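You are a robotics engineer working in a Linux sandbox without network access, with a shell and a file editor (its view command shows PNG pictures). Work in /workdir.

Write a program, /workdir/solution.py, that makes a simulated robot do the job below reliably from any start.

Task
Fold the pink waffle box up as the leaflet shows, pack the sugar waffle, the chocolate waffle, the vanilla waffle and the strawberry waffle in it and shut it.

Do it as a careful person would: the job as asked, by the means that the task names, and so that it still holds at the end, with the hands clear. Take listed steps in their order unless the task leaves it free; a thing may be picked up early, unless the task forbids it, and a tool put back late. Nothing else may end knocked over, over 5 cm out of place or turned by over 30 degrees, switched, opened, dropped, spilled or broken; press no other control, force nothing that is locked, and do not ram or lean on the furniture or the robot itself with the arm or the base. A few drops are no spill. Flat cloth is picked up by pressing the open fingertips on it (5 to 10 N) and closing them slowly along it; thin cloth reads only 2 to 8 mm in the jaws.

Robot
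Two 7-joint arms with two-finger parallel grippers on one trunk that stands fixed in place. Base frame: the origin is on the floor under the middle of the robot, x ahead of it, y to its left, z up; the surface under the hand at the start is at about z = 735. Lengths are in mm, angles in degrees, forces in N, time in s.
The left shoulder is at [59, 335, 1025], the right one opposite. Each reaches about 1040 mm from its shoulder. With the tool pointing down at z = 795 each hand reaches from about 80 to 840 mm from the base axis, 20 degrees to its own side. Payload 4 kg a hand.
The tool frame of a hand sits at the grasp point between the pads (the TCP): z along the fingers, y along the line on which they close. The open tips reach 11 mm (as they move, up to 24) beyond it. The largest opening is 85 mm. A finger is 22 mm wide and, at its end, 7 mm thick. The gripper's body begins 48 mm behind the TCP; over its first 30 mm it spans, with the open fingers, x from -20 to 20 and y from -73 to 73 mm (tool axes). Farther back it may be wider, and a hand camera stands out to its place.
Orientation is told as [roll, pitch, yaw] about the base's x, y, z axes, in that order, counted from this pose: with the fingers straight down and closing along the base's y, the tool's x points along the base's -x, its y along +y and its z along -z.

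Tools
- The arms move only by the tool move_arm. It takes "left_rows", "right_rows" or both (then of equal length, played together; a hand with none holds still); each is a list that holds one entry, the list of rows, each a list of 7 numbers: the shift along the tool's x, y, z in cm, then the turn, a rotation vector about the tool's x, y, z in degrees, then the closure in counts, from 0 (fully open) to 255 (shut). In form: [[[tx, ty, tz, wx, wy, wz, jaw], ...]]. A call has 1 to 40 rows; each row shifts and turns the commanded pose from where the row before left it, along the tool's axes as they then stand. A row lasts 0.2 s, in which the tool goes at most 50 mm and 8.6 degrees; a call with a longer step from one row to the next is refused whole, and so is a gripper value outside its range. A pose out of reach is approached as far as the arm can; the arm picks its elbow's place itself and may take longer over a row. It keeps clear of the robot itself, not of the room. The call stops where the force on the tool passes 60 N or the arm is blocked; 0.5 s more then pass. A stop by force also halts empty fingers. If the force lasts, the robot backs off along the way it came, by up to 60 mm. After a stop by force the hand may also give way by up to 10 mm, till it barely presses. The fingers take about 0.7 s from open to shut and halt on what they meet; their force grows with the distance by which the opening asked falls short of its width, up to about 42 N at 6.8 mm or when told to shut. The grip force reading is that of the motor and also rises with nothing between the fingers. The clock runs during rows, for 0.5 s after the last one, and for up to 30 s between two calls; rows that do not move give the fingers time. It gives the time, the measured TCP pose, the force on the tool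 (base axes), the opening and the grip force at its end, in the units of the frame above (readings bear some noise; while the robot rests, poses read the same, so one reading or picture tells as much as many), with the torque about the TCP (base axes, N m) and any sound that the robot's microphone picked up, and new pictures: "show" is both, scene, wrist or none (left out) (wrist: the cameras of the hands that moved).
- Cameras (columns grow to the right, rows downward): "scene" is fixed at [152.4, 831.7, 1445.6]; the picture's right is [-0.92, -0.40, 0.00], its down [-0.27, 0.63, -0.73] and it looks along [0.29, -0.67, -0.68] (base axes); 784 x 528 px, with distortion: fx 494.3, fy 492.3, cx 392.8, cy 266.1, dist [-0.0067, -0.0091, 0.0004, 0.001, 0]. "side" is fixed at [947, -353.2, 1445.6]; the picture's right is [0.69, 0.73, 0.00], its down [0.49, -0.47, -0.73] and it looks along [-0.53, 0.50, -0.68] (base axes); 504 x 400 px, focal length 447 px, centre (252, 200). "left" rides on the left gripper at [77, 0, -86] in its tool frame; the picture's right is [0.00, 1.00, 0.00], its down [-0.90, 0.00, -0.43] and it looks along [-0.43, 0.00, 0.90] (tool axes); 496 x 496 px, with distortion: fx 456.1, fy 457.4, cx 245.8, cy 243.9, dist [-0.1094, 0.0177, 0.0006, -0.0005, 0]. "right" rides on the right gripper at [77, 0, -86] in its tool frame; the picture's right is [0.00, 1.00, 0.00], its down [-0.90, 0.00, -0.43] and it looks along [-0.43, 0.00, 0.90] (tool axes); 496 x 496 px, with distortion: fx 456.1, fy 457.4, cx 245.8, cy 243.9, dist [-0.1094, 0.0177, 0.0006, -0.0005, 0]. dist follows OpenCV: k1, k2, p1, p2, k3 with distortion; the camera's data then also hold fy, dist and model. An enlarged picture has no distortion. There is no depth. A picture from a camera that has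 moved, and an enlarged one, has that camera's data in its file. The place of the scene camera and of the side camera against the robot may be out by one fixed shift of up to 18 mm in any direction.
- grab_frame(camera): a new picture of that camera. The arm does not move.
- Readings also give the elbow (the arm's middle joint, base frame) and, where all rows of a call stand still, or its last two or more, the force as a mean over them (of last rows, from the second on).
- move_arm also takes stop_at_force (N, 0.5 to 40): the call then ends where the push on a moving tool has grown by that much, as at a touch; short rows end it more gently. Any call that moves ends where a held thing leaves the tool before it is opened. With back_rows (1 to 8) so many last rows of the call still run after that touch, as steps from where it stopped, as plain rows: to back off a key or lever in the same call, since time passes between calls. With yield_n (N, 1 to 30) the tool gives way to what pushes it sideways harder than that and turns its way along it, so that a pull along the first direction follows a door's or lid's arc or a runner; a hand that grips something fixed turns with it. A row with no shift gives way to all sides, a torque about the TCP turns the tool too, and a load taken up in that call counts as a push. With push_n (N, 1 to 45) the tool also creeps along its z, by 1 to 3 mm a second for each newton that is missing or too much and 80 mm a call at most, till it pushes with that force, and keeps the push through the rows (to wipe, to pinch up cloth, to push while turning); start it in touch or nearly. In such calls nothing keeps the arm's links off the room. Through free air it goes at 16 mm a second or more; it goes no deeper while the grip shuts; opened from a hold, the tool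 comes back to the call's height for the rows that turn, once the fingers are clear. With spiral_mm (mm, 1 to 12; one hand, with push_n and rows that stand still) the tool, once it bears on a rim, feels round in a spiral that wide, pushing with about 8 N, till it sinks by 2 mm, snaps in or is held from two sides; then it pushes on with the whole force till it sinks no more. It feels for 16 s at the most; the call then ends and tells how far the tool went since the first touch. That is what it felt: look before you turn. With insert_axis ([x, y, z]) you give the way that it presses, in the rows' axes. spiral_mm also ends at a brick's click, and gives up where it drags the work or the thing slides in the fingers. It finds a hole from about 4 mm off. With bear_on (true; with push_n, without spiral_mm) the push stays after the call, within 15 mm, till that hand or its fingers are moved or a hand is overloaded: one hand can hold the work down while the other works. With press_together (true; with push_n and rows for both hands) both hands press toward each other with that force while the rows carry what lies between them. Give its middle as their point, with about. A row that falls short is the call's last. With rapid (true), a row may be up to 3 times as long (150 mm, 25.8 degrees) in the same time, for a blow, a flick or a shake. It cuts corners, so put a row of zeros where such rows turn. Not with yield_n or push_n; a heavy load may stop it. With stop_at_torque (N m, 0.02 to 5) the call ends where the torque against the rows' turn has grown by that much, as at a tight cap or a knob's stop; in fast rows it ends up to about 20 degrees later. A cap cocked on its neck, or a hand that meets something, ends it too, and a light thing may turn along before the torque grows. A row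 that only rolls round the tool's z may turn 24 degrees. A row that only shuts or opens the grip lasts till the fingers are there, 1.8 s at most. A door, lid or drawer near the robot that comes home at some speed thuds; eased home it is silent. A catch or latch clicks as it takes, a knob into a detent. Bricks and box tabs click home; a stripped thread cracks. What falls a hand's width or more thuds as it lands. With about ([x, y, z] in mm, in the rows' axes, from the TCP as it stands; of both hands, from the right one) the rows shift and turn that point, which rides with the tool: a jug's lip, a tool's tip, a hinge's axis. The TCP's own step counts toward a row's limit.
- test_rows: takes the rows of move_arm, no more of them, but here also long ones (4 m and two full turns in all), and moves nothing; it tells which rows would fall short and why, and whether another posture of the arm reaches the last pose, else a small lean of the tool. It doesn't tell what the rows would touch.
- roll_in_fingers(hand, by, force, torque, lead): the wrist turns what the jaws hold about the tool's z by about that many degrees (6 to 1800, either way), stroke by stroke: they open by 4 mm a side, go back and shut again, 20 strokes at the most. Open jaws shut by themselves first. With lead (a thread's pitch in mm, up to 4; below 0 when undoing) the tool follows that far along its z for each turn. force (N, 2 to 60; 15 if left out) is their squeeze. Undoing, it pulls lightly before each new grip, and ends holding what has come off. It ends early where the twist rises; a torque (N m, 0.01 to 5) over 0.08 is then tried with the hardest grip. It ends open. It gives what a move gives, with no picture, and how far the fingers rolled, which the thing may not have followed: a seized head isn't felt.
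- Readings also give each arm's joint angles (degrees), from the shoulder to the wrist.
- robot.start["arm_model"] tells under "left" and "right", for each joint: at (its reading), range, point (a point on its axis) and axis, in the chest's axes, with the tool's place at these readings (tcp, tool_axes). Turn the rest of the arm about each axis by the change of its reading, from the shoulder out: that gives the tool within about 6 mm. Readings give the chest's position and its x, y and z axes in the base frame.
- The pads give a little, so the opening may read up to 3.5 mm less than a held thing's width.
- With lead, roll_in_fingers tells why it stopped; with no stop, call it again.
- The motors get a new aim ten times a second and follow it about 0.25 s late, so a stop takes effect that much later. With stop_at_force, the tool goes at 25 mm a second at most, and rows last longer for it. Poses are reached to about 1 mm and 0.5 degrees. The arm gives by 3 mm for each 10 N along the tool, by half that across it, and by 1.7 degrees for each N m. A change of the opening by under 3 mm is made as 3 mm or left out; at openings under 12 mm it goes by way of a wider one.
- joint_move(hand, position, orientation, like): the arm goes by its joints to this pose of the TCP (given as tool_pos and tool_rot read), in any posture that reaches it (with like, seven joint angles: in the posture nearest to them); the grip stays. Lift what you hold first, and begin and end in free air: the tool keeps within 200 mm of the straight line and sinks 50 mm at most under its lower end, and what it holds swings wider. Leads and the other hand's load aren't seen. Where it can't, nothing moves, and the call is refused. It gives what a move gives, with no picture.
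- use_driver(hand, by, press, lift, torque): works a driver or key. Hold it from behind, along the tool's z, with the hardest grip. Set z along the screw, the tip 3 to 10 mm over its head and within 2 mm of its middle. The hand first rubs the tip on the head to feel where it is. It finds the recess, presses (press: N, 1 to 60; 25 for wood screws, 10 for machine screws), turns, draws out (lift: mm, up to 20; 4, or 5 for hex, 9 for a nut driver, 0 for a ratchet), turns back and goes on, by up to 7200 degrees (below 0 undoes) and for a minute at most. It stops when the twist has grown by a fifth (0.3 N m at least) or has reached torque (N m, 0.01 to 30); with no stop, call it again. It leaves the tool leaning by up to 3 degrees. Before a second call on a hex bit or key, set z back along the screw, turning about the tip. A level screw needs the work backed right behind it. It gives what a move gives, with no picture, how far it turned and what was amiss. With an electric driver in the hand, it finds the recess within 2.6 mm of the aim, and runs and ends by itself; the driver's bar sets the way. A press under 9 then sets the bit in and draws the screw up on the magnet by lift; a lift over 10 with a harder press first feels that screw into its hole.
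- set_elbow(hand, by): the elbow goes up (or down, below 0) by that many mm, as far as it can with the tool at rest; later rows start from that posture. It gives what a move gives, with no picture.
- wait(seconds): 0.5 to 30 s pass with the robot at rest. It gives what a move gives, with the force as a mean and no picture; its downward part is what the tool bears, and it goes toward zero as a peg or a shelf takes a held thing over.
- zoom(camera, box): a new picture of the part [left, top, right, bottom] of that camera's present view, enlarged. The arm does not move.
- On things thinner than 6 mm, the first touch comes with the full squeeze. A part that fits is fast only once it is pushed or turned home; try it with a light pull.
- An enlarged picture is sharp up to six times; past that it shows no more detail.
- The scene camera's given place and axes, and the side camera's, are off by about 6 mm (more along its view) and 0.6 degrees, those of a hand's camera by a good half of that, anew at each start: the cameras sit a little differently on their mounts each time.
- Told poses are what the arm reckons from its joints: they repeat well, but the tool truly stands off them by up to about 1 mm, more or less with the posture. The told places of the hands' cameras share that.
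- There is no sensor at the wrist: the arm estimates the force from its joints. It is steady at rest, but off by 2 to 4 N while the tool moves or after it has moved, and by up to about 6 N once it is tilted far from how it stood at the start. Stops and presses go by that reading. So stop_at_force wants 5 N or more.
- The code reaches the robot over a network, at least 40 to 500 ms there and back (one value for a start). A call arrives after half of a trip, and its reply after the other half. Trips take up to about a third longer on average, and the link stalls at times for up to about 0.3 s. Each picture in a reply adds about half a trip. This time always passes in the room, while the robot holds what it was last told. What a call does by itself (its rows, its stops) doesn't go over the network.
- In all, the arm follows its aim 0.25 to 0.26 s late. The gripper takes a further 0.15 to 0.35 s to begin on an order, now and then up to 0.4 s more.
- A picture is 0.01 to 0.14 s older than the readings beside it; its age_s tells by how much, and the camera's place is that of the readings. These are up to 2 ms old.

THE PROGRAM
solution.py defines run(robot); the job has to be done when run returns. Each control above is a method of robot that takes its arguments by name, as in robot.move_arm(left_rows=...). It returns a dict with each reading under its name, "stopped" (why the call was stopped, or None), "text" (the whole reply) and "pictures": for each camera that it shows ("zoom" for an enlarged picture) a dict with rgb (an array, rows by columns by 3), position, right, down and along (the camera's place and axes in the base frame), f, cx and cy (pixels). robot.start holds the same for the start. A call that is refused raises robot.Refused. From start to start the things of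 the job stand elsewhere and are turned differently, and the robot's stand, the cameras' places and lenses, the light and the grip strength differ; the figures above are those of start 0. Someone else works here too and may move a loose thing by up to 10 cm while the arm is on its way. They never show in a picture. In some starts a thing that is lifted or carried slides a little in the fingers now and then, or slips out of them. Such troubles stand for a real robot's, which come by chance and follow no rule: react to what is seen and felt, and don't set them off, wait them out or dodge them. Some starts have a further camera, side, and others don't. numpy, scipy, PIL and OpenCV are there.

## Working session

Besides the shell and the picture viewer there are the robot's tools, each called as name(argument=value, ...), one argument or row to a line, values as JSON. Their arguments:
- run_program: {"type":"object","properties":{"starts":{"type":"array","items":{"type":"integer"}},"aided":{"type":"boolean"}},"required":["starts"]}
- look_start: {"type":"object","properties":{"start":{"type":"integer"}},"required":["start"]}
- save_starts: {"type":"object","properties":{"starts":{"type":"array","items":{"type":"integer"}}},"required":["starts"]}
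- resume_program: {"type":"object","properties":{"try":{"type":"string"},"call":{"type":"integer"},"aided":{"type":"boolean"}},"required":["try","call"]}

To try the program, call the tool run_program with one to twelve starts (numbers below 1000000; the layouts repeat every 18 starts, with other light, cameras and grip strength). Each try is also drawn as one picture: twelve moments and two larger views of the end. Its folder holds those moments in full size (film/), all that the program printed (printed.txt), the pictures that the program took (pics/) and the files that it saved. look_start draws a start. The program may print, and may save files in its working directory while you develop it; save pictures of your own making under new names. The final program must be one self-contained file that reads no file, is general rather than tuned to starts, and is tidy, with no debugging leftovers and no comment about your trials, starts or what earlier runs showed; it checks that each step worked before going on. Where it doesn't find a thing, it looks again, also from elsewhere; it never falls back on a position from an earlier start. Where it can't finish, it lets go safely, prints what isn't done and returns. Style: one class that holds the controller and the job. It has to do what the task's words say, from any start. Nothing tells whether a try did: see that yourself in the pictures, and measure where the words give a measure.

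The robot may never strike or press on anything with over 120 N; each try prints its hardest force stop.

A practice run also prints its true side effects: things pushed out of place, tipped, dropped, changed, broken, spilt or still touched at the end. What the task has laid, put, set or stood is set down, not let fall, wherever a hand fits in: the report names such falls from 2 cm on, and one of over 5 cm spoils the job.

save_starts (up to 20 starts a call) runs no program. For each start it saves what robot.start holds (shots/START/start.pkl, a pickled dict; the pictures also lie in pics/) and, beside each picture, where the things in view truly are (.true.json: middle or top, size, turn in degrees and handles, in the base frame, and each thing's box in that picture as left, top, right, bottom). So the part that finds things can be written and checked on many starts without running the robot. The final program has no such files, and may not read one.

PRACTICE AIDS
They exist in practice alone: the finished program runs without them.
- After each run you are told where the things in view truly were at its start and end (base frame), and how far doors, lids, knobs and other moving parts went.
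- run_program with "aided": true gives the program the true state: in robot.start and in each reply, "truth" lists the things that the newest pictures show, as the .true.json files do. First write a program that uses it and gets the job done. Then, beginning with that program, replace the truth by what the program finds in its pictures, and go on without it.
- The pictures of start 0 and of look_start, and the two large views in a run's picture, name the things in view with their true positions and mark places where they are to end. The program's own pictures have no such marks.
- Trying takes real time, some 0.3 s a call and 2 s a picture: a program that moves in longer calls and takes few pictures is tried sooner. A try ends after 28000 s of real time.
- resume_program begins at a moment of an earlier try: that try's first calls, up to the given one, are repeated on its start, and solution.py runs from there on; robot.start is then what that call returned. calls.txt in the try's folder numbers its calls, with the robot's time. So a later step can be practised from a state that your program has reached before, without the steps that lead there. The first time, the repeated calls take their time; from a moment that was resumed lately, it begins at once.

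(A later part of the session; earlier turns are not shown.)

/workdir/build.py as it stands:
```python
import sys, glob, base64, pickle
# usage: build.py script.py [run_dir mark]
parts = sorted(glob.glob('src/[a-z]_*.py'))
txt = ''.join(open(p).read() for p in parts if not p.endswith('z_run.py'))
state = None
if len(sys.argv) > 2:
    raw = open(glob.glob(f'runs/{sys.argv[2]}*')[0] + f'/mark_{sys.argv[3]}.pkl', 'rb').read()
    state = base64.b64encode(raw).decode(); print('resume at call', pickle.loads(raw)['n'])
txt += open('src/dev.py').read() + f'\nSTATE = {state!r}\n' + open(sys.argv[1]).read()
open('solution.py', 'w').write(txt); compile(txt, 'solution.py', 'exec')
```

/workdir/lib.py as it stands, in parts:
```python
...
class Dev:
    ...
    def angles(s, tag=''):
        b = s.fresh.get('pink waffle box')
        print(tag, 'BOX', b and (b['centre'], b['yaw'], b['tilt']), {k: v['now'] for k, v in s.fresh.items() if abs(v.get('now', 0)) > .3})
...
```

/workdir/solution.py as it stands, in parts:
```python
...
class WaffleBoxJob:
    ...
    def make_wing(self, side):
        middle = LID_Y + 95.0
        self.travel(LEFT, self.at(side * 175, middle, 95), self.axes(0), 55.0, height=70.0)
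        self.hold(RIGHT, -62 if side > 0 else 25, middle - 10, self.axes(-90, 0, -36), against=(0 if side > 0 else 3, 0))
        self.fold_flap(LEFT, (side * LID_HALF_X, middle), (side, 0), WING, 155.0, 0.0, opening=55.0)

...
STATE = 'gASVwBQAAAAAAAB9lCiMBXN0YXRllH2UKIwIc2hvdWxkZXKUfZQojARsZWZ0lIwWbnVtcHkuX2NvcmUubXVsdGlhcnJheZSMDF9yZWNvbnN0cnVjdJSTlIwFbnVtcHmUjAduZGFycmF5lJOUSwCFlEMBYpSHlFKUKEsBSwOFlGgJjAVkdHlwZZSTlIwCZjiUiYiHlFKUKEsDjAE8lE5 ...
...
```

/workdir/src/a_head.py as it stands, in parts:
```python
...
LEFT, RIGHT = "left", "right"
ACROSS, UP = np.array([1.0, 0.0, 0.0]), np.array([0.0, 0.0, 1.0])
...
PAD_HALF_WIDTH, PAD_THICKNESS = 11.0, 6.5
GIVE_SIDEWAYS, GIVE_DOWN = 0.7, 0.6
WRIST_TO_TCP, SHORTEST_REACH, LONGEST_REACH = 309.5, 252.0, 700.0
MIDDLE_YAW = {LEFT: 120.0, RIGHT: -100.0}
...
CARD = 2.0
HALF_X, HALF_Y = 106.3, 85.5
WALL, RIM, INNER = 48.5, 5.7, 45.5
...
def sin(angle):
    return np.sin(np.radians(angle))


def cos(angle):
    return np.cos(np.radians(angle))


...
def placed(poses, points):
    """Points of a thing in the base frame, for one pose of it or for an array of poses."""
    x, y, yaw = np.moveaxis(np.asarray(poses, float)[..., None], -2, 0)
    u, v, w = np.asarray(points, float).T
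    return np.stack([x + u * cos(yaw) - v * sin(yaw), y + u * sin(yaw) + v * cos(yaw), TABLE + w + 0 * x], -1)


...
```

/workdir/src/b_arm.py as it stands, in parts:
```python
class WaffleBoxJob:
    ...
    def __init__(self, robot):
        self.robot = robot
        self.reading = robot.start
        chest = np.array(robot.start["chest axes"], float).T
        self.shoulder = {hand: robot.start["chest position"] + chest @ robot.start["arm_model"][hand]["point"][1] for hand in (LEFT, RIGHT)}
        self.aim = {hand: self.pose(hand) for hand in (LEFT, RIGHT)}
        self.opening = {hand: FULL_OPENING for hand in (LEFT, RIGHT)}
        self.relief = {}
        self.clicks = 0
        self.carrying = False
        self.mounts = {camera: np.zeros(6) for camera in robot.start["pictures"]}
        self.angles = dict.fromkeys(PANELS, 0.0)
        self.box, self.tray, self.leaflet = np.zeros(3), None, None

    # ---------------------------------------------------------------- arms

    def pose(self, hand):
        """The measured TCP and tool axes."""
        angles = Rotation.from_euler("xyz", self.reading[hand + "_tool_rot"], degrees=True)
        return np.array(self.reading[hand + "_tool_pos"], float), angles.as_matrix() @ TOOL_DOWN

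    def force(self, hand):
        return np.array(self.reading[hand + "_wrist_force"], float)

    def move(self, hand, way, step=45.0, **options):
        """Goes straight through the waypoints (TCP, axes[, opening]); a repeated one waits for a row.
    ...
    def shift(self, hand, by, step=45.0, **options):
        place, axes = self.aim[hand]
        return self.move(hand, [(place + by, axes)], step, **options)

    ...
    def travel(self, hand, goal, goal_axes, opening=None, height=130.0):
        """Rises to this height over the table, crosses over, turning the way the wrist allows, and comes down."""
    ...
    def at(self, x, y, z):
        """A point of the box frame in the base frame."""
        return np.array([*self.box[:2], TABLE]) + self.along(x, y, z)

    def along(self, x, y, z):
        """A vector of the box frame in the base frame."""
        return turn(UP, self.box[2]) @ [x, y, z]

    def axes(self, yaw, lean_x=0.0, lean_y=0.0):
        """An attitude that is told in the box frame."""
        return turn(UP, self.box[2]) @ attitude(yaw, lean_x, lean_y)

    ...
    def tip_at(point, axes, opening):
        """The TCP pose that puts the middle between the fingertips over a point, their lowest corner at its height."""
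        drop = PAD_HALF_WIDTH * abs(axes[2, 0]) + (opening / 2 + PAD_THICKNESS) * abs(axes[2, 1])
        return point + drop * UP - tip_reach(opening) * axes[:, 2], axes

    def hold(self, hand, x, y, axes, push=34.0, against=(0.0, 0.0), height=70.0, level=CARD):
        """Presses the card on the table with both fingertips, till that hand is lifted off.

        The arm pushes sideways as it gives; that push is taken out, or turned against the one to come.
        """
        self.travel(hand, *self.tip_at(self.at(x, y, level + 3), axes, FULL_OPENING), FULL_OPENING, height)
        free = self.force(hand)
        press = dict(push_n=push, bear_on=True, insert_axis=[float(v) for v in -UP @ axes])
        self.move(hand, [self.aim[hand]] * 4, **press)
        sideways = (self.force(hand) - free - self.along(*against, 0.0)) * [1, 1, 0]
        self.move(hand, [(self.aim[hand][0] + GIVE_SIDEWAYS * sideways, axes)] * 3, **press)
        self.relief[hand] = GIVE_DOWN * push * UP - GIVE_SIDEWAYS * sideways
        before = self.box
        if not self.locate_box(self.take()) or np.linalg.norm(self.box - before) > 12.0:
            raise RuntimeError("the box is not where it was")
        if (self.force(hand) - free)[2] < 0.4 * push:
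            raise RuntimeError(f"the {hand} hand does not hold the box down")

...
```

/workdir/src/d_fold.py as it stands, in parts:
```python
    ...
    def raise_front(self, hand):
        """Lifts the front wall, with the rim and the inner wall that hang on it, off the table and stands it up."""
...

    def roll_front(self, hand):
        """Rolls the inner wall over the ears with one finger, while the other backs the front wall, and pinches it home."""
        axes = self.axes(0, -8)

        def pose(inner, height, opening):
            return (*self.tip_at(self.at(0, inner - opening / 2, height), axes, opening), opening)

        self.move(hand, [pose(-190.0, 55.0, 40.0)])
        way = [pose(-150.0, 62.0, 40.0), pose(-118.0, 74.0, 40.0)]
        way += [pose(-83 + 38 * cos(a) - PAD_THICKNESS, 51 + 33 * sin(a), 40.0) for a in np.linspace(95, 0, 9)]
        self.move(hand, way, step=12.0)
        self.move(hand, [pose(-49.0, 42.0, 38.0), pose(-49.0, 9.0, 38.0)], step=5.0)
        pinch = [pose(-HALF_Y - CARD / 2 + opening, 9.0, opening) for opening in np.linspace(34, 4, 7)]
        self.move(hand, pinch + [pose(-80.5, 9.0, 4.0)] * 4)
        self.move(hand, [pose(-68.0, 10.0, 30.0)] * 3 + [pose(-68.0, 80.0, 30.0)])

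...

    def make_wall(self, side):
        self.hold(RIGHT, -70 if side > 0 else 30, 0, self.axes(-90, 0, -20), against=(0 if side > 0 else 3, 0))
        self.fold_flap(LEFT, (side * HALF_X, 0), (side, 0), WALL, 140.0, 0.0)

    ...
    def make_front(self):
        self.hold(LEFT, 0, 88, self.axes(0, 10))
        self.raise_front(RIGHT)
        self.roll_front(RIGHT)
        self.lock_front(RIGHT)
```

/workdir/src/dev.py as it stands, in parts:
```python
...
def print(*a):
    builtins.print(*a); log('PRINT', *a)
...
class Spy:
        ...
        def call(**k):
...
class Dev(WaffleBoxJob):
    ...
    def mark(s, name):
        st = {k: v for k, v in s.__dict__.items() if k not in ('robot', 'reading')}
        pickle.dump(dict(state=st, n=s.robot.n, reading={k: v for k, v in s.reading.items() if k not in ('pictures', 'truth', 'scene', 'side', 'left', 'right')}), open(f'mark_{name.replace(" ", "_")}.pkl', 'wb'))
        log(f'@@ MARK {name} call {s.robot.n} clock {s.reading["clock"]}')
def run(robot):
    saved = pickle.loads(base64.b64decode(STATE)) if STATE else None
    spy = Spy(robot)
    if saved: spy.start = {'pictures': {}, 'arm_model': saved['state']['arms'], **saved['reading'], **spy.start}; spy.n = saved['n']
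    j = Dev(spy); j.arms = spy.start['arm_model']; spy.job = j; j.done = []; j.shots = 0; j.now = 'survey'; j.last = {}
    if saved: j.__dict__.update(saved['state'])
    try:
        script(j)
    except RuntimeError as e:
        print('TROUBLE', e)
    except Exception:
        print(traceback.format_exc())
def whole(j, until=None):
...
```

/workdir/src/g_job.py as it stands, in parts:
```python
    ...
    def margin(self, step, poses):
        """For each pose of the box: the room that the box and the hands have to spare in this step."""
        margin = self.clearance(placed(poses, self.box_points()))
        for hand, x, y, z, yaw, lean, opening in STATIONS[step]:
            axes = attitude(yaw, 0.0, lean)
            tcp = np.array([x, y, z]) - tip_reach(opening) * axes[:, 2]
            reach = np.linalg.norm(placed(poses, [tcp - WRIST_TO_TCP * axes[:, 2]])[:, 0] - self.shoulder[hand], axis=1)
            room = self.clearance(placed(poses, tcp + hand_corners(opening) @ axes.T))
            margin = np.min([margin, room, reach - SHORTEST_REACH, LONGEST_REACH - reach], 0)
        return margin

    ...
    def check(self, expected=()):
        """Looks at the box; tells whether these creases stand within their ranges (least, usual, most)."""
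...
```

```bash
cd /workdir; python3 - <<'E'
s=open('src/d_fold.py').read()
a=s.index('    def roll_front'); b=s.index('    def make_wall')
s=s[:a]+'''    def straddle(self, outer, height, opening, lean=0.0):
        """The pose of a hand across the front wall, given the y of its outer finger's pad."""
        return (*self.tip_at(self.at(0, outer + opening / 2 * cos(lean), height), self.axes(0, -8, lean), opening), opening)

    def roll_front(self, hand):
        """Rolls the inner wall over the ears with one finger, till the other backs the front wall."""
        self.move(hand, [self.straddle(-230.0, 55.0, 40.0)])
        way = [self.straddle(-190.0, 62.0, 40.0), self.straddle(-158.0, 74.0, 40.0)]
        way += [self.straddle(-123 + 38 * cos(a) - PAD_THICKNESS, 51 + 33 * sin(a), 40.0) for a in np.linspace(95, 0, 9)]
        self.move(hand, way + [self.straddle(-87.0, 42.0, 38.0)], step=12.0)

    def regain_front(self, hand):
        """Stands a rolled front wall that has sprung back up again, with one finger over its inner wall."""
        self.travel(hand, *self.straddle(-175.0, 20.0, 40.0, -35.0), height=70.0)
        way = [self.straddle(-125.0, 20.0, 40.0, -35.0), self.straddle(-88.0, 32.0, 40.0, -35.0)]
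        self.move(hand, way + [self.straddle(-88.0, 32.0, 40.0, lean) for lean in np.linspace(-30, 0, 7)], step=8.0)

    def pinch_front(self, hand):
        """Pinches the inner wall against the front wall, rising so that its tabs ride over the floor."""
        outer = -HALF_Y - CARD / 2
        for _ in range(3):
            self.move(hand, [self.straddle(outer, 8.0, 38.0)], step=5.0)
            way = [self.straddle(outer, 8.0, opening) for opening in np.linspace(34, 4, 7)]
            self.move(hand, way + [self.straddle(outer + 2.0, height, 4.0) for height in (8, 8, 10, 12, 14, 16, 16, 16)])
            if self.reading[hand + "_width"] < 10.5:
                break
            self.move(hand, [self.straddle(outer, 16.0, 38.0)] * 4)
        self.move(hand, [self.straddle(-98.0, 14.0, 30.0)] * 3 + [self.straddle(-98.0, 80.0, 30.0)])

    def lock_front(self, hand):
        """Presses the rim down, till the inner wall's two tabs have clicked into their slots."""
        for x in (0.0, 50.0, -50.0):
            over = self.tip_at(self.at(x, -HALF_Y + RIM / 2, WALL + 13), self.axes(0), 0.0)
            self.travel(hand, *over, 0.0, height=60.0)
            self.move(hand, [over] * 3)
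            self.shift(hand, -17.0 * UP, step=3.0, stop_at_force=12.0)
            self.shift(hand, 25.0 * UP)
            if self.clicks >= 2:
                return

'''+s[b:]
s=s.replace('''        self.raise_front(RIGHT)
        self.roll_front(RIGHT)
        self.lock_front(RIGHT)
''','''        self.clicks = 0
        if self.angles["rim"] + self.angles["inner wall"] < 50.0:
            self.raise_front(RIGHT)
            self.roll_front(RIGHT)
        else:
            self.regain_front(RIGHT)
        self.pinch_front(RIGHT)
        self.lock_front(RIGHT)
''')
open('src/d_fold.py','w').write(s)
s=open('src/b_arm.py').read()
old=s[s.index('        press = dict(push_n=push'):s.index('        self.relief[hand] = GIVE_DOWN')]
new='''        for push in (push, 0.8 * push):
            press = dict(push_n=push, bear_on=True, insert_axis=[float(v) for v in -UP @ axes])
            self.move(hand, [self.aim[hand]] * 4, **press)
            sideways = (self.force(hand) - free - self.along(*against, 0.0)) * [1, 1, 0]
            if self.move(hand, [(self.aim[hand][0] + GIVE_SIDEWAYS * sideways, axes)] * 3, **press):
                break
'''
s=s.replace(old,new)
open('src/b_arm.py','w').write(s)
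s=open('src/a_head.py').read()
s=s.replace("WRIST_TO_TCP, SHORTEST_REACH, LONGEST_REACH = 309.5, 252.0, 700.0","WRIST_TO_TCP, SHORTEST_REACH, LONGEST_REACH, PRESSING_REACH = 309.5, 252.0, 700.0, 640.0")
open('src/a_head.py','w').write(s)
s=open('src/g_job.py').read()
s=s.replace("reach - SHORTEST_REACH, LONGEST_REACH - reach], 0)","reach - SHORTEST_REACH, (PRESSING_REACH if z == CARD else LONGEST_REACH) - reach], 0)")
open('src/g_job.py','w').write(s)
E
cat t4.py; python3 t4.py 2>&1 | cut -c1-220
```

```text
from off import *
from lay import truth
import time,sys
for k in range(18):
    j=job(k); T=truth(k); t0=time.time()
    V=[make_view(n,p) for n,p in j.robot.start['pictures'].items()]
    j.box,sc=j.search(V,'pink',j.patch(V,'pink',300.),130.,180.,j.box_points(),step=18.)
    j.fit_box(V,cameras=list(j.mounts),reaches=(25,12,6,3)); j.locate_neighbours(V)
    if j.tray is None: t=T['waffle tray']; j.tray=np.array(t['centre'][:2]+[t['yaw']])
    out=f'{k} {np.round(j.box).astype(int)}'
    for step,_,exp in j.plan():
        ideal = next(ideal for stage, ideal in STAGES if step in stage)
        m=j.margin(step,j.box[None])[0]
        if not(m>0 and abs(j.box[2])<15 and j.box[0]>ideal[0]-40) and max(j.angles['far wall'],j.angles['near wall'])>60:
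            j.box=j.best_place(step); out+=f' ->{np.round(j.box).astype(int)}'; m=j.margin(step,j.box[None])[0]
        out+=f' {"".join(w[0] for w in step.split())}:{m:.0f}'
        j.angles.update({c:u for c,(_,u,_) in exp.items()})
    print(out,f'{time.time()-t0:.0f}s')
0 [412 253 -14] fw:50 ->[472 220   0] nw:11 be:27 fe:34 fw:11 ->[460  90  -6] fw:16 nw:15 f:16 bw:16 p:16 l:16 6s
1 [384 153  -6] fw:23 ->[464 180   0] nw:26 be:19 fe:19 fw:24 ->[472  42   0] fw:8 nw:9 f:13 bw:13 p:13 l:13 6s
2 [402 231   9] fw:59 ->[476 204   0] nw:20 be:31 fe:41 fw:19 ->[476  66  -3] fw:22 nw:20 f:22 bw:22 p:22 l:22 5s
3 [450 353   9] fw:-21 ->[480 228  -3] nw:7 be:9 fe:9 ->[448 284   0] fw:18 ->[436 130  -9] fw:9 ->[436 130  -9] nw:3 ->[432 154   0] f:20 ->[440 154   0] bw:23 ->[440 154   0] p:20 ->[480 146   0] l:20 10s
4 [417  68  -7] fw:31 ->[460 172  -3] nw:20 be:19 fe:22 fw:37 ->[460   2   0] fw:9 nw:9 f:68 bw:10 p:68 l:68 5s
5 [346 256  -7] fw:70 ->[460 204   0] nw:12 be:11 fe:22 fw:15 ->[500  58  12] fw:3 nw:3 f:7 bw:4 p:7 l:7 5s
6 [450 194 -23] fw:17 ->[476 220   0] nw:8 be:23 fe:23 fw:7 ->[432 114 -12] fw:14 ->[432 114 -12] nw:14 ->[468 122   0] f:20 bw:21 p:21 l:21 9s
7 [415 228   9] fw:76 ->[480 196   0] nw:20 be:20 fe:20 fw:20 ->[480  42   0] fw:16 nw:17 f:23 bw:19 p:23 l:23 6s
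8 [412 235 -18] fw:34 ->[484 212  -6] nw:18 be:19 fe:19 fw:18 ->[480  82   0] fw:3 nw:3 f:3 bw:3 p:3 l:3 6s
9 [387 278  -5] fw:63 ->[472 188   0] nw:16 be:7 fe:14 fw:7 ->[448 122   0] fw:20 ->[444  98 -12] nw:20 f:20 bw:20 p:20 l:20 8s
10 [436 231  28] fw:21 ->[480 244  -9] nw:3 be:20 fe:20 fw:7 ->[432 130  -9] fw:6 ->[432 130  -9] nw:4 ->[456 130   0] f:20 bw:20 p:20 l:20 9s
11 [401 111  18] fw:49 ->[460 172  -3] nw:19 be:19 fe:20 fw:43 fw:1 ->[488  50   0] nw:20 f:39 bw:21 p:39 l:39 6s
12 [395 216 -14] fw:33 ->[480 220  -6] nw:14 be:28 fe:28 fw:17 ->[452  90  -9] fw:21 nw:19 f:21 bw:21 p:21 l:21 6s
13 [425 205  12] fw:6 ->[472 228   0] nw:5 be:19 fe:19 fw:7 ->[436 122  -9] fw:5 ->[436 122  -9] nw:5 ->[448 138   0] f:21 bw:23 p:23 l:23 9s
14 [422 201 -26] fw:10 ->[476 212   0] nw:13 be:14 fe:36 fw:11 ->[476  82   0] fw:8 nw:7 f:12 bw:12 p:12 l:12 5s
15 [423  68  -7] fw:19 ->[476 204   0] nw:20 be:26 fe:42 fw:63 ->[488  50   0] fw:71 nw:19 f:59 bw:22 p:61 l:88 6s
16 [453 187 -34] fw:36 ->[480 196   0] nw:22 be:33 fe:41 fw:24 ->[488  58   0] fw:18 nw:18 f:18 bw:18 p:18 l:18 6s
17 [365 153 -17] fw:24 ->[460 132   9] nw:33 be:18 fe:23 fw:20 fw:3 ->[476  34   0] nw:15 f:28 bw:13 p:28 l:28 6s
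```

```bash
cd /workdir; for f in runs/032_start6 runs/032_start13 runs/031_start9 runs/031_start14 runs/031_start4 runs/031_start17; do echo $f; grep "STEP near wing\|STEP flap\|STEP far wing\| r tip.*att \[-[89][0-9]  *-*[0-9] -3[78]\].* [23][0-9]\.[0-9]*\] \|blocked" $f/log.txt | cut -c1-190 | head -9; done
```

```text
runs/032_start6
STEP far wing box [464.6 129.9  -5.9] margin [23.]
#156 351s r tip [-61.4 222.1   8.8] lag [-0.6 -3.   2.7] att [-90   0 -37] F [-3.9 -9.  22.2] w85.7 g1.1 q [ 44  66 -23  69   0  16  36] gap263 
#157 352s r tip [-61.5 222.6   8.8] lag [-2.6 -9.4  2.8] att [-90   0 -38] F [-3.2 -4.  31.9] w85.7 g0.7 q [ 44  66 -24  70   1  14  36] gap265 
STEP near wing box [465.5 130.7  -5.8] margin [21.2]
#179 403s r tip [ 26.7 221.8   9. ] lag [-1.7 -2.7  2.5] att [-90   0 -37] F [-3.8 -7.6 20.4] w85.7 g0.7 q [ 39  72 -26  54   0  28  43] gap232 
#180 405s r tip [ 26.4 221.8   8.9] lag [-5.5 -8.1  2.7] att [-90   0 -38] F [-1.5 -4.6 31.7] w85.7 g0.6 q [ 38  72 -27  55   0  26  44] gap233 
STEP flap box [466.3 131.9  -5.9] margin [24.3]
#202 457s r tip [  2.  197.2   8.9] lag [-2.  -2.   2.6] att [-90   0 -37] F [-3.8 -6.7 22.6] w85.7 g0.1 q [ 37  68 -26  64  -1  21  44] gap259 
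#203 458s r tip [  2.1 197.1   8.9] lag [-3.9 -9.3  2.7] att [-90   0 -38] F [-2.8 -0.5 30.7] w85.7 g0.1 q [ 37  68 -27  65  -1  19  45] gap260 
runs/032_start13
STEP far wing box [479.5 120.8  -2.9] margin [13.4]
#159 322s r tip [-61.1 221.1   9. ] lag [-0.9 -2.   2.5] att [-90   0 -37] F [ -3.9 -10.2  25.5] w85.8 g0.5 q [ 42  66 -24  70  -3  17  43] gap263 
#160 323s r tip [-61.3 221.4   9.1] lag [-3.2 -9.4  2.5] att [-90   0 -38] F [-2.7  0.1 31.1] w85.8 g0.8 q [ 41  66 -25  71  -3  15  44] gap263 
STEP near wing box [480.8 121.7  -2.8] margin [13.7]
#182 371s r tip [ 26.9 223.3   9. ] lag [-7.4 -8.7  2.6] att [-90   0 -38] F [ 0.  -2.6 30.5] w85.8 g1.6 q [ 37  73 -27  54  -2  28  50] gap233 
STEP flap box [481.6 123.   -2.8] margin [14.6]
#204 419s r tip [  2.3 197.1   9. ] lag [-2.3 -2.   2.5] att [-90   0 -37] F [-3.8 -9.9 25.5] w85.8 g1.2 q [ 35  69 -27  63  -3  24  50] gap259 
#205 421s r tip [  1.4 196.8   9.2] lag [ -4.  -10.4   2.5] att [-90   0 -38] F [-0.8  3.2 29.6] w85.8 g0.7 q [ 34  69 -28  65  -3  21  50] gap260 
#226 463s r tip [-22.4   4.7   9.2] lag [0.4 0.3 2.6] att [-90   0 -38] F [-3.7 -6.8 22.8] w85.8 g0.1 q [ 10  61 -38 101  -5   4  67] gap417 
runs/031_start9
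STEP far wing box [456.1 205.6  -0.3] margin [5.5]
#148 338s r tip [-61.3 222.3   9.8] lag [-4.2 -9.4  0. ] att [-90   0 -27] F [1.1 0.3 0.7] w85.3 g0.2 q [ 56  75 -18  36   5  46  29] gap253 STOP stopped in row 3 (right hand): the arm was b
STEP far wing box [457.2 209.4  -0.5] margin [1.5]
#171 375s r tip [-62.  220.2   9.8] lag [-3.8 -8.4  0. ] att [-90   0 -27] F [1.6 0.8 1. ] w85.3 g0.4 q [ 56  76 -23  35  11  47  27] gap255 STOP stopped in row 3 (right hand): the arm was b
STEP far wing box [441.5 154.1  -6.3] margin [8.]
STEP near wing box [442.6 155.9  -6.1] margin [6.5]
#228 489s r tip [ 27.  222.2   9.8] lag [-6.  -9.3  0. ] att [-90   0 -27] F [ 0.6  0.6 -0.5] w85.3 g0.1 q [ 48  76 -21  36   8  46  31] gap222 STOP stopped in row 3 (right hand): the arm wa
STEP near wing box [445.1 159.8  -6.1] margin [2.3]
#251 526s r tip [ 24.2 223.5   9.8] lag [-4.3 -9.7  0. ] att [-90   0 -27] F [0.4 0.2 1.5] w85.3 g0.3 q [ 48  76 -22  34   8  48  31] gap218 STOP stopped in row 3 (right hand): the arm was b
runs/031_start14
STEP far wing box [474.5 105.8  -0. ] margin [9.2]
STEP near wing box [475.7 106.7   0.3] margin [4.9]
STEP flap box [476.6 107.6   0.2] margin [31.3]
#221 452s r tip [-22.4   5.5   9.1] lag [ 0.4 -0.5  2.7] att [-90   0 -38] F [-3.8 -4.5 21.3] w85.7 g0.2 q [  7  62 -40 101   0   7  67] gap415 
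#222 453s r tip [-22.7   5.6   9.1] lag [-2.  -3.7  2.7] att [-90   0 -38] F [ 0.1  1.  22.1] w85.7 g0.3 q [  7  62 -40 102   0   6  67] gap415 
runs/031_start4
STEP far wing box [455.6 149.9  -3.9] margin [5.5]
STEP near wing box [456.1 151.2  -3.8] margin [4.1]
#171 377s r tip [ 26.7 223.1   7.9] lag [-5.9 -9.5  1.9] att [-90   0 -27] F [-0.8 -0.8  2.6] w85.2 g0.5 q [ 55  75   9  35 -30  50  48] gap220 STOP stopped in row 3 (right hand): the arm wa
STEP near wing box [457.8 154.6  -3.7] margin [0.4]
STEP flap box [458.3 155.6  -3.8] margin [45.6]
#238 509s r tip [-21.4   4.5   9. ] lag [-0.7  0.5  2.8] att [-90   0 -38] F [-2.5 -6.3 22.1] w85.6 g1.6 q [ 16  60 -37 101   1   1  56] gap418 
runs/031_start17
STEP far wing box [460.8 132.2   9.2] margin [3.8]
STEP near wing box [476.2  17.9   0.2] margin [18.3]
STEP flap box [477.2  18.8   0.1] margin [19.6]
#223 444s r tip [-21.6   5.1   8.7] lag [-0.4 -0.1  3.1] att [-90   0 -38] F [-3.8 -2.6 22.5] w85.8 g0.6 q [ -6  60 -41 110 -16   7  92] gap417 
```

```bash
cd /workdir; python3 - <<'E'
s=open('src/a_head.py').read()
s=s.replace("WRIST_TO_TCP, SHORTEST_REACH, LONGEST_REACH, PRESSING_REACH = 309.5, 252.0, 700.0, 640.0","WRIST_TO_TCP, SHORTEST_REACH, LONGEST_REACH = 309.5, 252.0, 700.0\nPRESSING_REACH, PRESSING_MOMENT = 835.0, 25000.0")
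open('src/a_head.py','w').write(s)
s=open('src/g_job.py').read()
s=s.replace("""            margin = np.min([margin, room, reach - SHORTEST_REACH, (PRESSING_REACH if z == CARD else LONGEST_REACH) - reach], 0)
""","""            lever = np.linalg.norm((placed(poses, [[x, y, z]])[:, 0] - self.shoulder[hand])[:, :2], axis=1) * (z == CARD)
            margin = np.min([margin, room, reach - SHORTEST_REACH, LONGEST_REACH - reach, PRESSING_REACH - lever], 0)
""")
open('src/g_job.py','w').write(s)
s=open('src/b_arm.py').read()
s=s.replace("""        for push in (push, 0.8 * push):
""","""        most = min(push, PRESSING_MOMENT / np.linalg.norm((self.aim[hand][0] - self.shoulder[hand])[:2]))
        for push in (float(most), 0.8 * float(most)):
""")
open('src/b_arm.py','w').write(s)
s=open('src/dev.py').read()
s=s.replace("    saved = pickle.loads(base64.b64decode(STATE)) if STATE else None\n","    key = min(STATE, key=lambda c: abs(c - robot.start['clock'])) if STATE else None\n    saved = pickle.loads(base64.b64decode(STATE[key][0])) if STATE else None\n")
s=s.replace("spy.n = saved['n']","spy.n = STATE[key][1]")
s=s.replace("    if saved: j.__dict__.update(saved['state'])\n","    if saved: j.__dict__.update(saved['state']); j.case = STATE[key][2]; j.aim = {h: j.pose(h) for h in (LEFT, RIGHT)} if spy.n != saved['n'] else j.aim\n")
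open('src/dev.py','w').write(s)
open('build.py','w').write('''import sys, glob, base64, pickle
# usage: build.py script.py [run_dir:mark[:call] ...]   |   build.py final
parts = sorted(glob.glob('src/[a-z]_*.py'))
if sys.argv[1] == 'final':
    txt = ''.join(open(p).read() for p in parts)
else:
    txt = ''.join(open(p).read() for p in parts if not p.endswith('z_run.py'))
    state = {}
    for arg in sys.argv[2:]:
        run, mark, *call = arg.split(':'); raw = open(f'runs/{run}/mark_{mark}.pkl', 'rb').read()
        n = int(call[0]) if call else pickle.loads(raw)['n']
        clock = next(float(l.split()[1]) for l in open(f'runs/{run}/calls.txt') if l.split()[0] == str(n))
        state[clock] = base64.b64encode(raw).decode(), n, arg; print(run, 'resume at call', n, clock)
    txt += open('src/dev.py').read() + f'\\nSTATE = {state!r}\\n' + open(sys.argv[1]).read()
open('solution.py', 'w').write(txt); compile(txt, 'solution.py', 'exec')
''')
E
cat > exp.py <<'E'
def script(j):
    j.watch = ('front wall', 'rim', 'inner wall', 'far front ear', 'near front ear')
    if j.case.startswith('032_start3'):
        j.now = 'front wall'; j.opening = {LEFT: 85.0, RIGHT: 85.0}
        j.angles.update({'front wall': 50.0, 'rim': 48.0, 'inner wall': 57.0})
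        j.inlid = True; j.peeks = ('front wall',)
        whole(j, 'front wall')
    elif j.case.startswith('032_start10'):
        j.now = 'front wall'; j.opening = {LEFT: 85.0, RIGHT: 40.0}; j.inlid = True; j.peeks = ('front wall',)
        j.move(RIGHT, [j.straddle(-87.0, 42.0, 38.0)], step=12.0); j.pinch_front(RIGHT); j.lock_front(RIGHT)
    else:
        j.now = 'far wing'; j.make_wing(1); j.check({'far wing': (80, 90, 110)})
E
python3 build.py exp.py 032_start3:front_ears:156 032_start10:front_ears:139 032_start9:front_wall; python3 t4.py 2>&1 | cut -c1-220
```

```text
032_start3 resume at call 156 340.7
032_start10 resume at call 139 289.8
032_start9 resume at call 165 362.5
0 [412 253 -14] fw:50 ->[488 236  -3] nw:19 be:22 fe:26 fw:20 ->[488 114   0] fw:20 nw:18 f:27 bw:27 p:16 l:27 6s
1 [384 153  -6] fw:23 ->[464 180   0] nw:26 be:19 fe:19 fw:24 fw:21 ->[488  58   0] nw:21 f:25 bw:24 p:25 l:25 5s
2 [402 231   9] fw:59 ->[480 220   0] nw:21 be:35 fe:29 fw:36 ->[488  74   0] fw:22 nw:20 f:22 bw:22 p:22 l:22 7s
3 [450 353   9] fw:39 ->[484 260   0] nw:6 be:38 fe:6 fw:7 ->[472 138  -3] fw:16 nw:13 f:16 bw:16 p:12 l:16 7s
4 [417  68  -7] fw:31 ->[460 172  -3] nw:20 be:19 fe:22 fw:37 fw:5 ->[488  50   0] nw:21 f:42 bw:20 p:42 l:42 6s
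5 [346 256  -7] fw:70 ->[460 204   0] nw:12 be:11 fe:22 fw:15 fw:5 ->[488  90   0] nw:20 f:29 bw:23 p:29 l:29 6s
6 [450 194 -23] fw:17 ->[480 244   0] nw:11 be:35 fe:15 fw:12 ->[476 122  -3] fw:15 nw:15 f:15 bw:15 p:15 l:15 7s
7 [415 228   9] fw:76 ->[480 204   0] nw:20 be:20 fe:20 fw:20 ->[480  42   0] fw:16 nw:17 f:23 bw:19 p:23 l:23 6s
8 [412 235 -18] fw:34 ->[492 236  -3] nw:21 be:41 fe:22 fw:19 ->[480 114  -3] fw:23 nw:21 f:23 bw:23 p:22 l:23 6s
9 [387 278  -5] fw:63 ->[472 188   0] nw:16 be:7 fe:14 fw:7 fw:2 ->[492  98   0] nw:22 f:22 bw:22 p:22 l:22 5s
10 [436 231  28] fw:21 ->[480 252   0] nw:9 be:37 fe:11 fw:11 ->[472 130  -3] fw:14 nw:14 f:14 bw:14 p:14 l:14 6s
11 [401 111  18] fw:49 ->[460 172  -3] nw:19 be:19 fe:20 fw:43 fw:27 ->[488  50   0] nw:20 f:39 bw:21 p:39 l:39 6s
12 [395 216 -14] fw:33 ->[484 228   0] nw:21 be:38 fe:21 fw:19 ->[492  98   0] fw:20 nw:21 f:22 bw:22 p:22 l:22 6s
13 [425 205  12] fw:6 ->[492 244  -3] nw:21 be:31 fe:18 fw:21 ->[472 130  -3] fw:16 nw:16 f:16 bw:16 p:16 l:16 6s
14 [422 201 -26] fw:10 ->[472 220   3] nw:18 be:20 fe:22 fw:19 ->[476  82   0] fw:8 nw:7 f:12 bw:12 p:12 l:12 6s
15 [423  68  -7] fw:19 ->[484 220   0] nw:20 be:34 fe:26 fw:46 ->[492  58   0] fw:70 nw:21 f:87 bw:24 p:53 l:87 6s
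16 [453 187 -34] fw:36 ->[480 220   0] nw:20 be:33 fe:29 fw:48 ->[492  66   0] fw:25 nw:23 f:25 bw:25 p:25 l:25 6s
17 [365 153 -17] fw:24 ->[460 132   9] nw:33 be:18 fe:23 fw:20 fw:3 ->[476  34   0] nw:15 f:28 bw:13 p:28 l:28 6s
```

resume_program(
  try="032_start3",
  call=156,
  aided=true,
)

```text
start 3: the program ran to its end; ended at 397 s after 53 calls; force stops 0; side effects: none; picture: runs/034_start3/film.png
truly, at the start (base frame, mm): pink waffle box middle [447.0, 351.0, 736.0], turned 9.0 degrees; sugar waffle middle [344.0, -9.0, 749.0], turned 174.0 degrees; pink waffle box inside top [447.0, 352.0, 737.0], turned 9.0 degrees; chocolate waffle middle [333.0, -84.0, 749.0], turned 169.0 degrees; vanilla waffle middle [457.0, -25.0, 749.0], turned 171.0 degrees; strawberry waffle middle [446.0, -100.0, 749.0], turned 175.0 degrees; pink waffle box right side middle [576.0, 371.0, 736.0], turned to 0.0 degrees (shut 90.0, open 0.0); waffle tray middle [395.0, -54.0, 741.0], turned 82.0 degrees; pink waffle box back wall middle [430.0, 459.0, 736.0], turned to -0.0 degrees (shut 90.0, open 0.0); pink waffle box right back ear middle [559.0, 479.0, 736.0], turned to 0.0 degrees (shut 90.0, open 0.0); pink waffle box front wall middle [464.0, 242.0, 736.0], turned to -0.0 degrees (shut 90.0, open 0.0); pink waffle box right front ear middle [593.0, 260.0, 736.0], turned to -0.0 degrees (shut 90.0, open 0.0); pink waffle box wall top middle [468.0, 215.0, 736.0], turned to -0.0 degrees (shut 90.0, open 0.0); pink waffle box inner wall middle [472.0, 189.0, 736.0], turned to -0.0 degrees (shut 90.0, open 0.0); pink waffle box left side middle [318.0, 331.0, 736.0], turned to 0.0 degrees (shut 90.0, open 0.0); waffle box leaflet middle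 [792.0, 295.0, 868.0], turned -91.0 degrees
truly, at the end (base frame, mm): pink waffle box middle [443.0, 284.0, 736.0], turned 0.0 degrees; sugar waffle middle [344.0, -9.0, 749.0], turned 174.0 degrees; pink waffle box inside top [443.0, 285.0, 738.0], turned 0.0 degrees; chocolate waffle middle [333.0, -84.0, 749.0], turned 169.0 degrees; vanilla waffle middle [457.0, -25.0, 749.0], turned 171.0 degrees; strawberry waffle middle [446.0, -100.0, 749.0], turned 175.0 degrees; pink waffle box wall top middle [443.0, 201.0, 785.0], turned to 83.7 degrees (shut 90.0, open 0.0); pink waffle box front wall middle [443.0, 198.0, 761.0], turned to 89.4 degrees (shut 90.0, open 0.0); pink waffle box inner wall middle [443.0, 204.0, 762.0], turned to 95.4 degrees (shut 90.0, open 0.0); pink waffle box lid middle [444.0, 499.0, 736.0], turned to -0.0 degrees (shut 90.0, open 0.0); pink waffle box lid flap middle [444.0, 601.0, 736.0], turned to 0.0 degrees (shut 90.0, open 0.0); pink waffle box right side middle [550.0, 284.0, 761.0], turned to 88.9 degrees (shut 90.0, open 0.0); pink waffle box left side middle [337.0, 284.0, 761.0], turned to 88.9 degrees (shut 90.0, open 0.0); pink waffle box back wall middle [444.0, 394.0, 736.0], turned to -0.0 degrees (shut 90.0, open 0.0); pink waffle box right lid wing middle [565.0, 503.0, 736.0], turned to 0.1 degrees (shut 90.0, open 0.0); pink waffle box left lid wing middle [322.0, 503.0, 736.0], turned to 0.1 degrees (shut 90.0, open 0.0)
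truly, parts that move: pink waffle box right side turns from 90 (shut) to 0 (open) degrees: 0 at the start, 0 to 90 on the way, 88.9 at the end; pink waffle box back wall turns from 90 (shut) to 0 (open) degrees: -0 at the start, -0 to 1.1 on the way, -0 at the end; pink waffle box right back ear turns from 90 (shut) to 0 (open) degrees: 0 at the start, 0 to 85.8 on the way, 85.8 at the end; pink waffle box front wall turns from 90 (shut) to 0 (open) degrees: -0 at the start, -0 to 91 on the way, 89.4 at the end; pink waffle box right front ear turns from 90 (shut) to 0 (open) degrees: -0 at the start, -0 to 99.9 on the way, 89.6 at the end; pink waffle box wall top turns from 90 (shut) to 0 (open) degrees: -0 at the start, -0 to 99.6 on the way, 83.7 at the end; pink waffle box inner wall turns from 90 (shut) to 0 (open) degrees: -0 at the start, -0 to 108.4 on the way, 95.4 at the end; pink waffle box left side turns from 90 (shut) to 0 (open) degrees: 0 at the start, 0 to 90.4 on the way, 88.9 at the end
```

resume_program(
  try="032_start10",
  call=139,
  aided=true,
)

```text
start 10: the program ran to its end; ended at 310 s after 24 calls; force stops 0; side effects: waffle box is still touched; waffle box back is still touched; waffle box lid is still touched; picture: runs/035_start10/film.png
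truly, at the start (base frame, mm): pink waffle box middle [434.0, 233.0, 736.0], turned 28.0 degrees; sugar waffle middle [489.0, -57.0, 749.0], turned 106.0 degrees; pink waffle box inside top [433.0, 234.0, 737.0], turned 28.0 degrees; chocolate waffle middle [416.0, -76.0, 749.0], turned 101.0 degrees; vanilla waffle middle [517.0, -168.0, 749.0], turned 103.0 degrees; strawberry waffle middle [443.0, -186.0, 749.0], turned 107.0 degrees; pink waffle box right side middle [549.0, 295.0, 736.0], turned to 0.0 degrees (shut 90.0, open 0.0); pink waffle box back wall middle [381.0, 329.0, 736.0], turned to -0.0 degrees (shut 90.0, open 0.0); waffle tray middle [466.0, -122.0, 741.0], turned 14.0 degrees; pink waffle box right back ear middle [496.0, 391.0, 736.0], turned to 0.0 degrees (shut 90.0, open 0.0); pink waffle box front wall middle [486.0, 136.0, 736.0], turned to -0.0 degrees (shut 90.0, open 0.0); pink waffle box right front ear middle [602.0, 196.0, 736.0], turned to -0.0 degrees (shut 90.0, open 0.0); pink waffle box wall top middle [499.0, 112.0, 736.0], turned to -0.0 degrees (shut 90.0, open 0.0); pink waffle box left side middle [319.0, 171.0, 736.0], turned to 0.0 degrees (shut 90.0, open 0.0); pink waffle box inner wall middle [512.0, 89.0, 736.0], turned to -0.0 degrees (shut 90.0, open 0.0); pink waffle box left back ear middle [267.0, 267.0, 736.0], turned to 0.0 degrees (shut 90.0, open 0.0)
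truly, at the end (base frame, mm): pink waffle box middle [449.0, 276.0, 736.0], turned 0.0 degrees; sugar waffle middle [489.0, -57.0, 749.0], turned 106.0 degrees; pink waffle box inside top [449.0, 278.0, 737.0], turned 0.0 degrees; chocolate waffle middle [416.0, -76.0, 749.0], turned 101.0 degrees; vanilla waffle middle [517.0, -168.0, 749.0], turned 103.0 degrees; strawberry waffle middle [443.0, -186.0, 749.0], turned 107.0 degrees; pink waffle box back wall middle [449.0, 386.0, 736.0], turned to -0.0 degrees (shut 90.0, open 0.0); pink waffle box wall top middle [448.0, 193.0, 785.0], turned to 83.7 degrees (shut 90.0, open 0.0); pink waffle box inner wall middle [448.0, 196.0, 762.0], turned to 95.4 degrees (shut 90.0, open 0.0); pink waffle box front wall middle [448.0, 190.0, 761.0], turned to 89.4 degrees (shut 90.0, open 0.0); pink waffle box right back ear middle [529.0, 360.0, 761.0], turned to 87.7 degrees (shut 90.0, open 0.0); pink waffle box left back ear middle [369.0, 361.0, 761.0], turned to 85.5 degrees (shut 90.0, open 0.0); pink waffle box right front ear middle [526.0, 193.0, 761.0], turned to 89.6 degrees (shut 90.0, open 0.0); pink waffle box left front ear middle [371.0, 194.0, 761.0], turned to 89.6 degrees (shut 90.0, open 0.0); pink waffle box lid middle [449.0, 492.0, 736.0], turned to 0.1 degrees (shut 90.0, open 0.0); pink waffle box right side middle [555.0, 276.0, 761.0], turned to 89.0 degrees (shut 90.0, open 0.0)
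truly, parts that move: pink waffle box right side turns from 90 (shut) to 0 (open) degrees: 0 at the start, 0 to 140 on the way, 89 at the end; pink waffle box back wall turns from 90 (shut) to 0 (open) degrees: -0 at the start, -0 to 1.6 on the way, -0 at the end; pink waffle box right back ear turns from 90 (shut) to 0 (open) degrees: 0 at the start, -8.6 to 150.6 on the way, 87.7 at the end; pink waffle box front wall turns from 90 (shut) to 0 (open) degrees: -0 at the start, -0 to 90.5 on the way, 89.4 at the end; pink waffle box right front ear turns from 90 (shut) to 0 (open) degrees: -0 at the start, -8.6 to 146.3 on the way, 89.6 at the end; pink waffle box wall top turns from 90 (shut) to 0 (open) degrees: -0 at the start, -0 to 99.7 on the way, 83.7 at the end; pink waffle box left side turns from 90 (shut) to 0 (open) degrees: 0 at the start, 0 to 139.7 on the way, 88.6 at the end; pink waffle box inner wall turns from 90 (shut) to 0 (open) degrees: -0 at the start, -0 to 108 on the way, 95.4 at the end
```

resume_program(
  try="032_start9",
  call=165,
  aided=true,
)

```text
start 9: the program ran to its end; ended at 417 s after 24 calls; force stops 0; side effects: none; picture: runs/036_start9/film.png
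truly, at the start (base frame, mm): pink waffle box middle [389.0, 276.0, 736.0], turned -5.0 degrees; sugar waffle middle [453.0, -194.0, 749.0], turned -25.0 degrees; pink waffle box inside top [389.0, 278.0, 737.0], turned -5.0 degrees; chocolate waffle middle [487.0, -126.0, 749.0], turned -30.0 degrees; vanilla waffle middle [351.0, -143.0, 749.0], turned -28.0 degrees; strawberry waffle middle [385.0, -75.0, 749.0], turned -24.0 degrees; pink waffle box right side middle [519.0, 264.0, 736.0], turned to 0.0 degrees (shut 90.0, open 0.0); pink waffle box right front ear middle [509.0, 152.0, 736.0], turned to -0.0 degrees (shut 90.0, open 0.0); pink waffle box front wall middle [379.0, 167.0, 736.0], turned to -0.0 degrees (shut 90.0, open 0.0); pink waffle box wall top middle [376.0, 140.0, 736.0], turned to -0.0 degrees (shut 90.0, open 0.0); waffle box leaflet middle [736.0, 289.0, 868.0], turned -95.0 degrees; pink waffle box inner wall middle [374.0, 113.0, 736.0], turned to -0.0 degrees (shut 90.0, open 0.0); pink waffle box right back ear middle [529.0, 373.0, 736.0], turned to 0.0 degrees (shut 90.0, open 0.0); waffle tray middle [419.0, -135.0, 741.0], turned -117.0 degrees; pink waffle box back wall middle [399.0, 386.0, 736.0], turned to -0.0 degrees (shut 90.0, open 0.0); pink waffle box left side middle [259.0, 288.0, 736.0], turned to 0.0 degrees (shut 90.0, open 0.0)
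truly, at the end (base frame, mm): pink waffle box middle [471.0, 221.0, 736.0], turned 0.0 degrees; sugar waffle middle [453.0, -194.0, 749.0], turned -25.0 degrees; pink waffle box inside top [471.0, 222.0, 738.0], turned 0.0 degrees; chocolate waffle middle [487.0, -126.0, 749.0], turned -30.0 degrees; vanilla waffle middle [351.0, -143.0, 749.0], turned -28.0 degrees; strawberry waffle middle [385.0, -75.0, 749.0], turned -24.0 degrees; pink waffle box wall top middle [471.0, 138.0, 785.0], turned to 84.4 degrees (shut 90.0, open 0.0); pink waffle box front wall middle [471.0, 135.0, 761.0], turned to 89.4 degrees (shut 90.0, open 0.0); pink waffle box inner wall middle [471.0, 141.0, 762.0], turned to 94.7 degrees (shut 90.0, open 0.0); pink waffle box lid middle [470.0, 436.0, 736.0], turned to 0.0 degrees (shut 90.0, open 0.0); pink waffle box right lid wing middle [572.0, 440.0, 755.0], turned to 90.0 degrees (shut 90.0, open 0.0); pink waffle box left side middle [364.0, 220.0, 761.0], turned to 89.0 degrees (shut 90.0, open 0.0); pink waffle box lid flap middle [469.0, 538.0, 736.0], turned to 0.0 degrees (shut 90.0, open 0.0); pink waffle box right side middle [578.0, 222.0, 761.0], turned to 89.0 degrees (shut 90.0, open 0.0); pink waffle box back wall middle [470.0, 331.0, 736.0], turned to -0.0 degrees (shut 90.0, open 0.0); pink waffle box left lid wing middle [348.0, 439.0, 736.0], turned to 0.0 degrees (shut 90.0, open 0.0)
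truly, parts that move: pink waffle box right side turns from 90 (shut) to 0 (open) degrees: 0 at the start, 0 to 139.3 on the way, 89 at the end; pink waffle box right front ear turns from 90 (shut) to 0 (open) degrees: -0 at the start, -7.2 to 144.5 on the way, 89.6 at the end; pink waffle box front wall turns from 90 (shut) to 0 (open) degrees: -0 at the start, -0 to 90.8 on the way, 89.4 at the end; pink waffle box wall top turns from 90 (shut) to 0 (open) degrees: -0 at the start, -0 to 97.8 on the way, 84.4 at the end; pink waffle box inner wall turns from 90 (shut) to 0 (open) degrees: -0 at the start, -0 to 107.1 on the way, 94.7 at the end; pink waffle box right back ear turns from 90 (shut) to 0 (open) degrees: 0 at the start, -7.2 to 146.5 on the way, 85.4 at the end; pink waffle box back wall turns from 90 (shut) to 0 (open) degrees: -0 at the start, -0.2 to 0.1 on the way, -0 at the end; pink waffle box left side turns from 90 (shut) to 0 (open) degrees: 0 at the start, 0 to 140.6 on the way, 89 at the end
```

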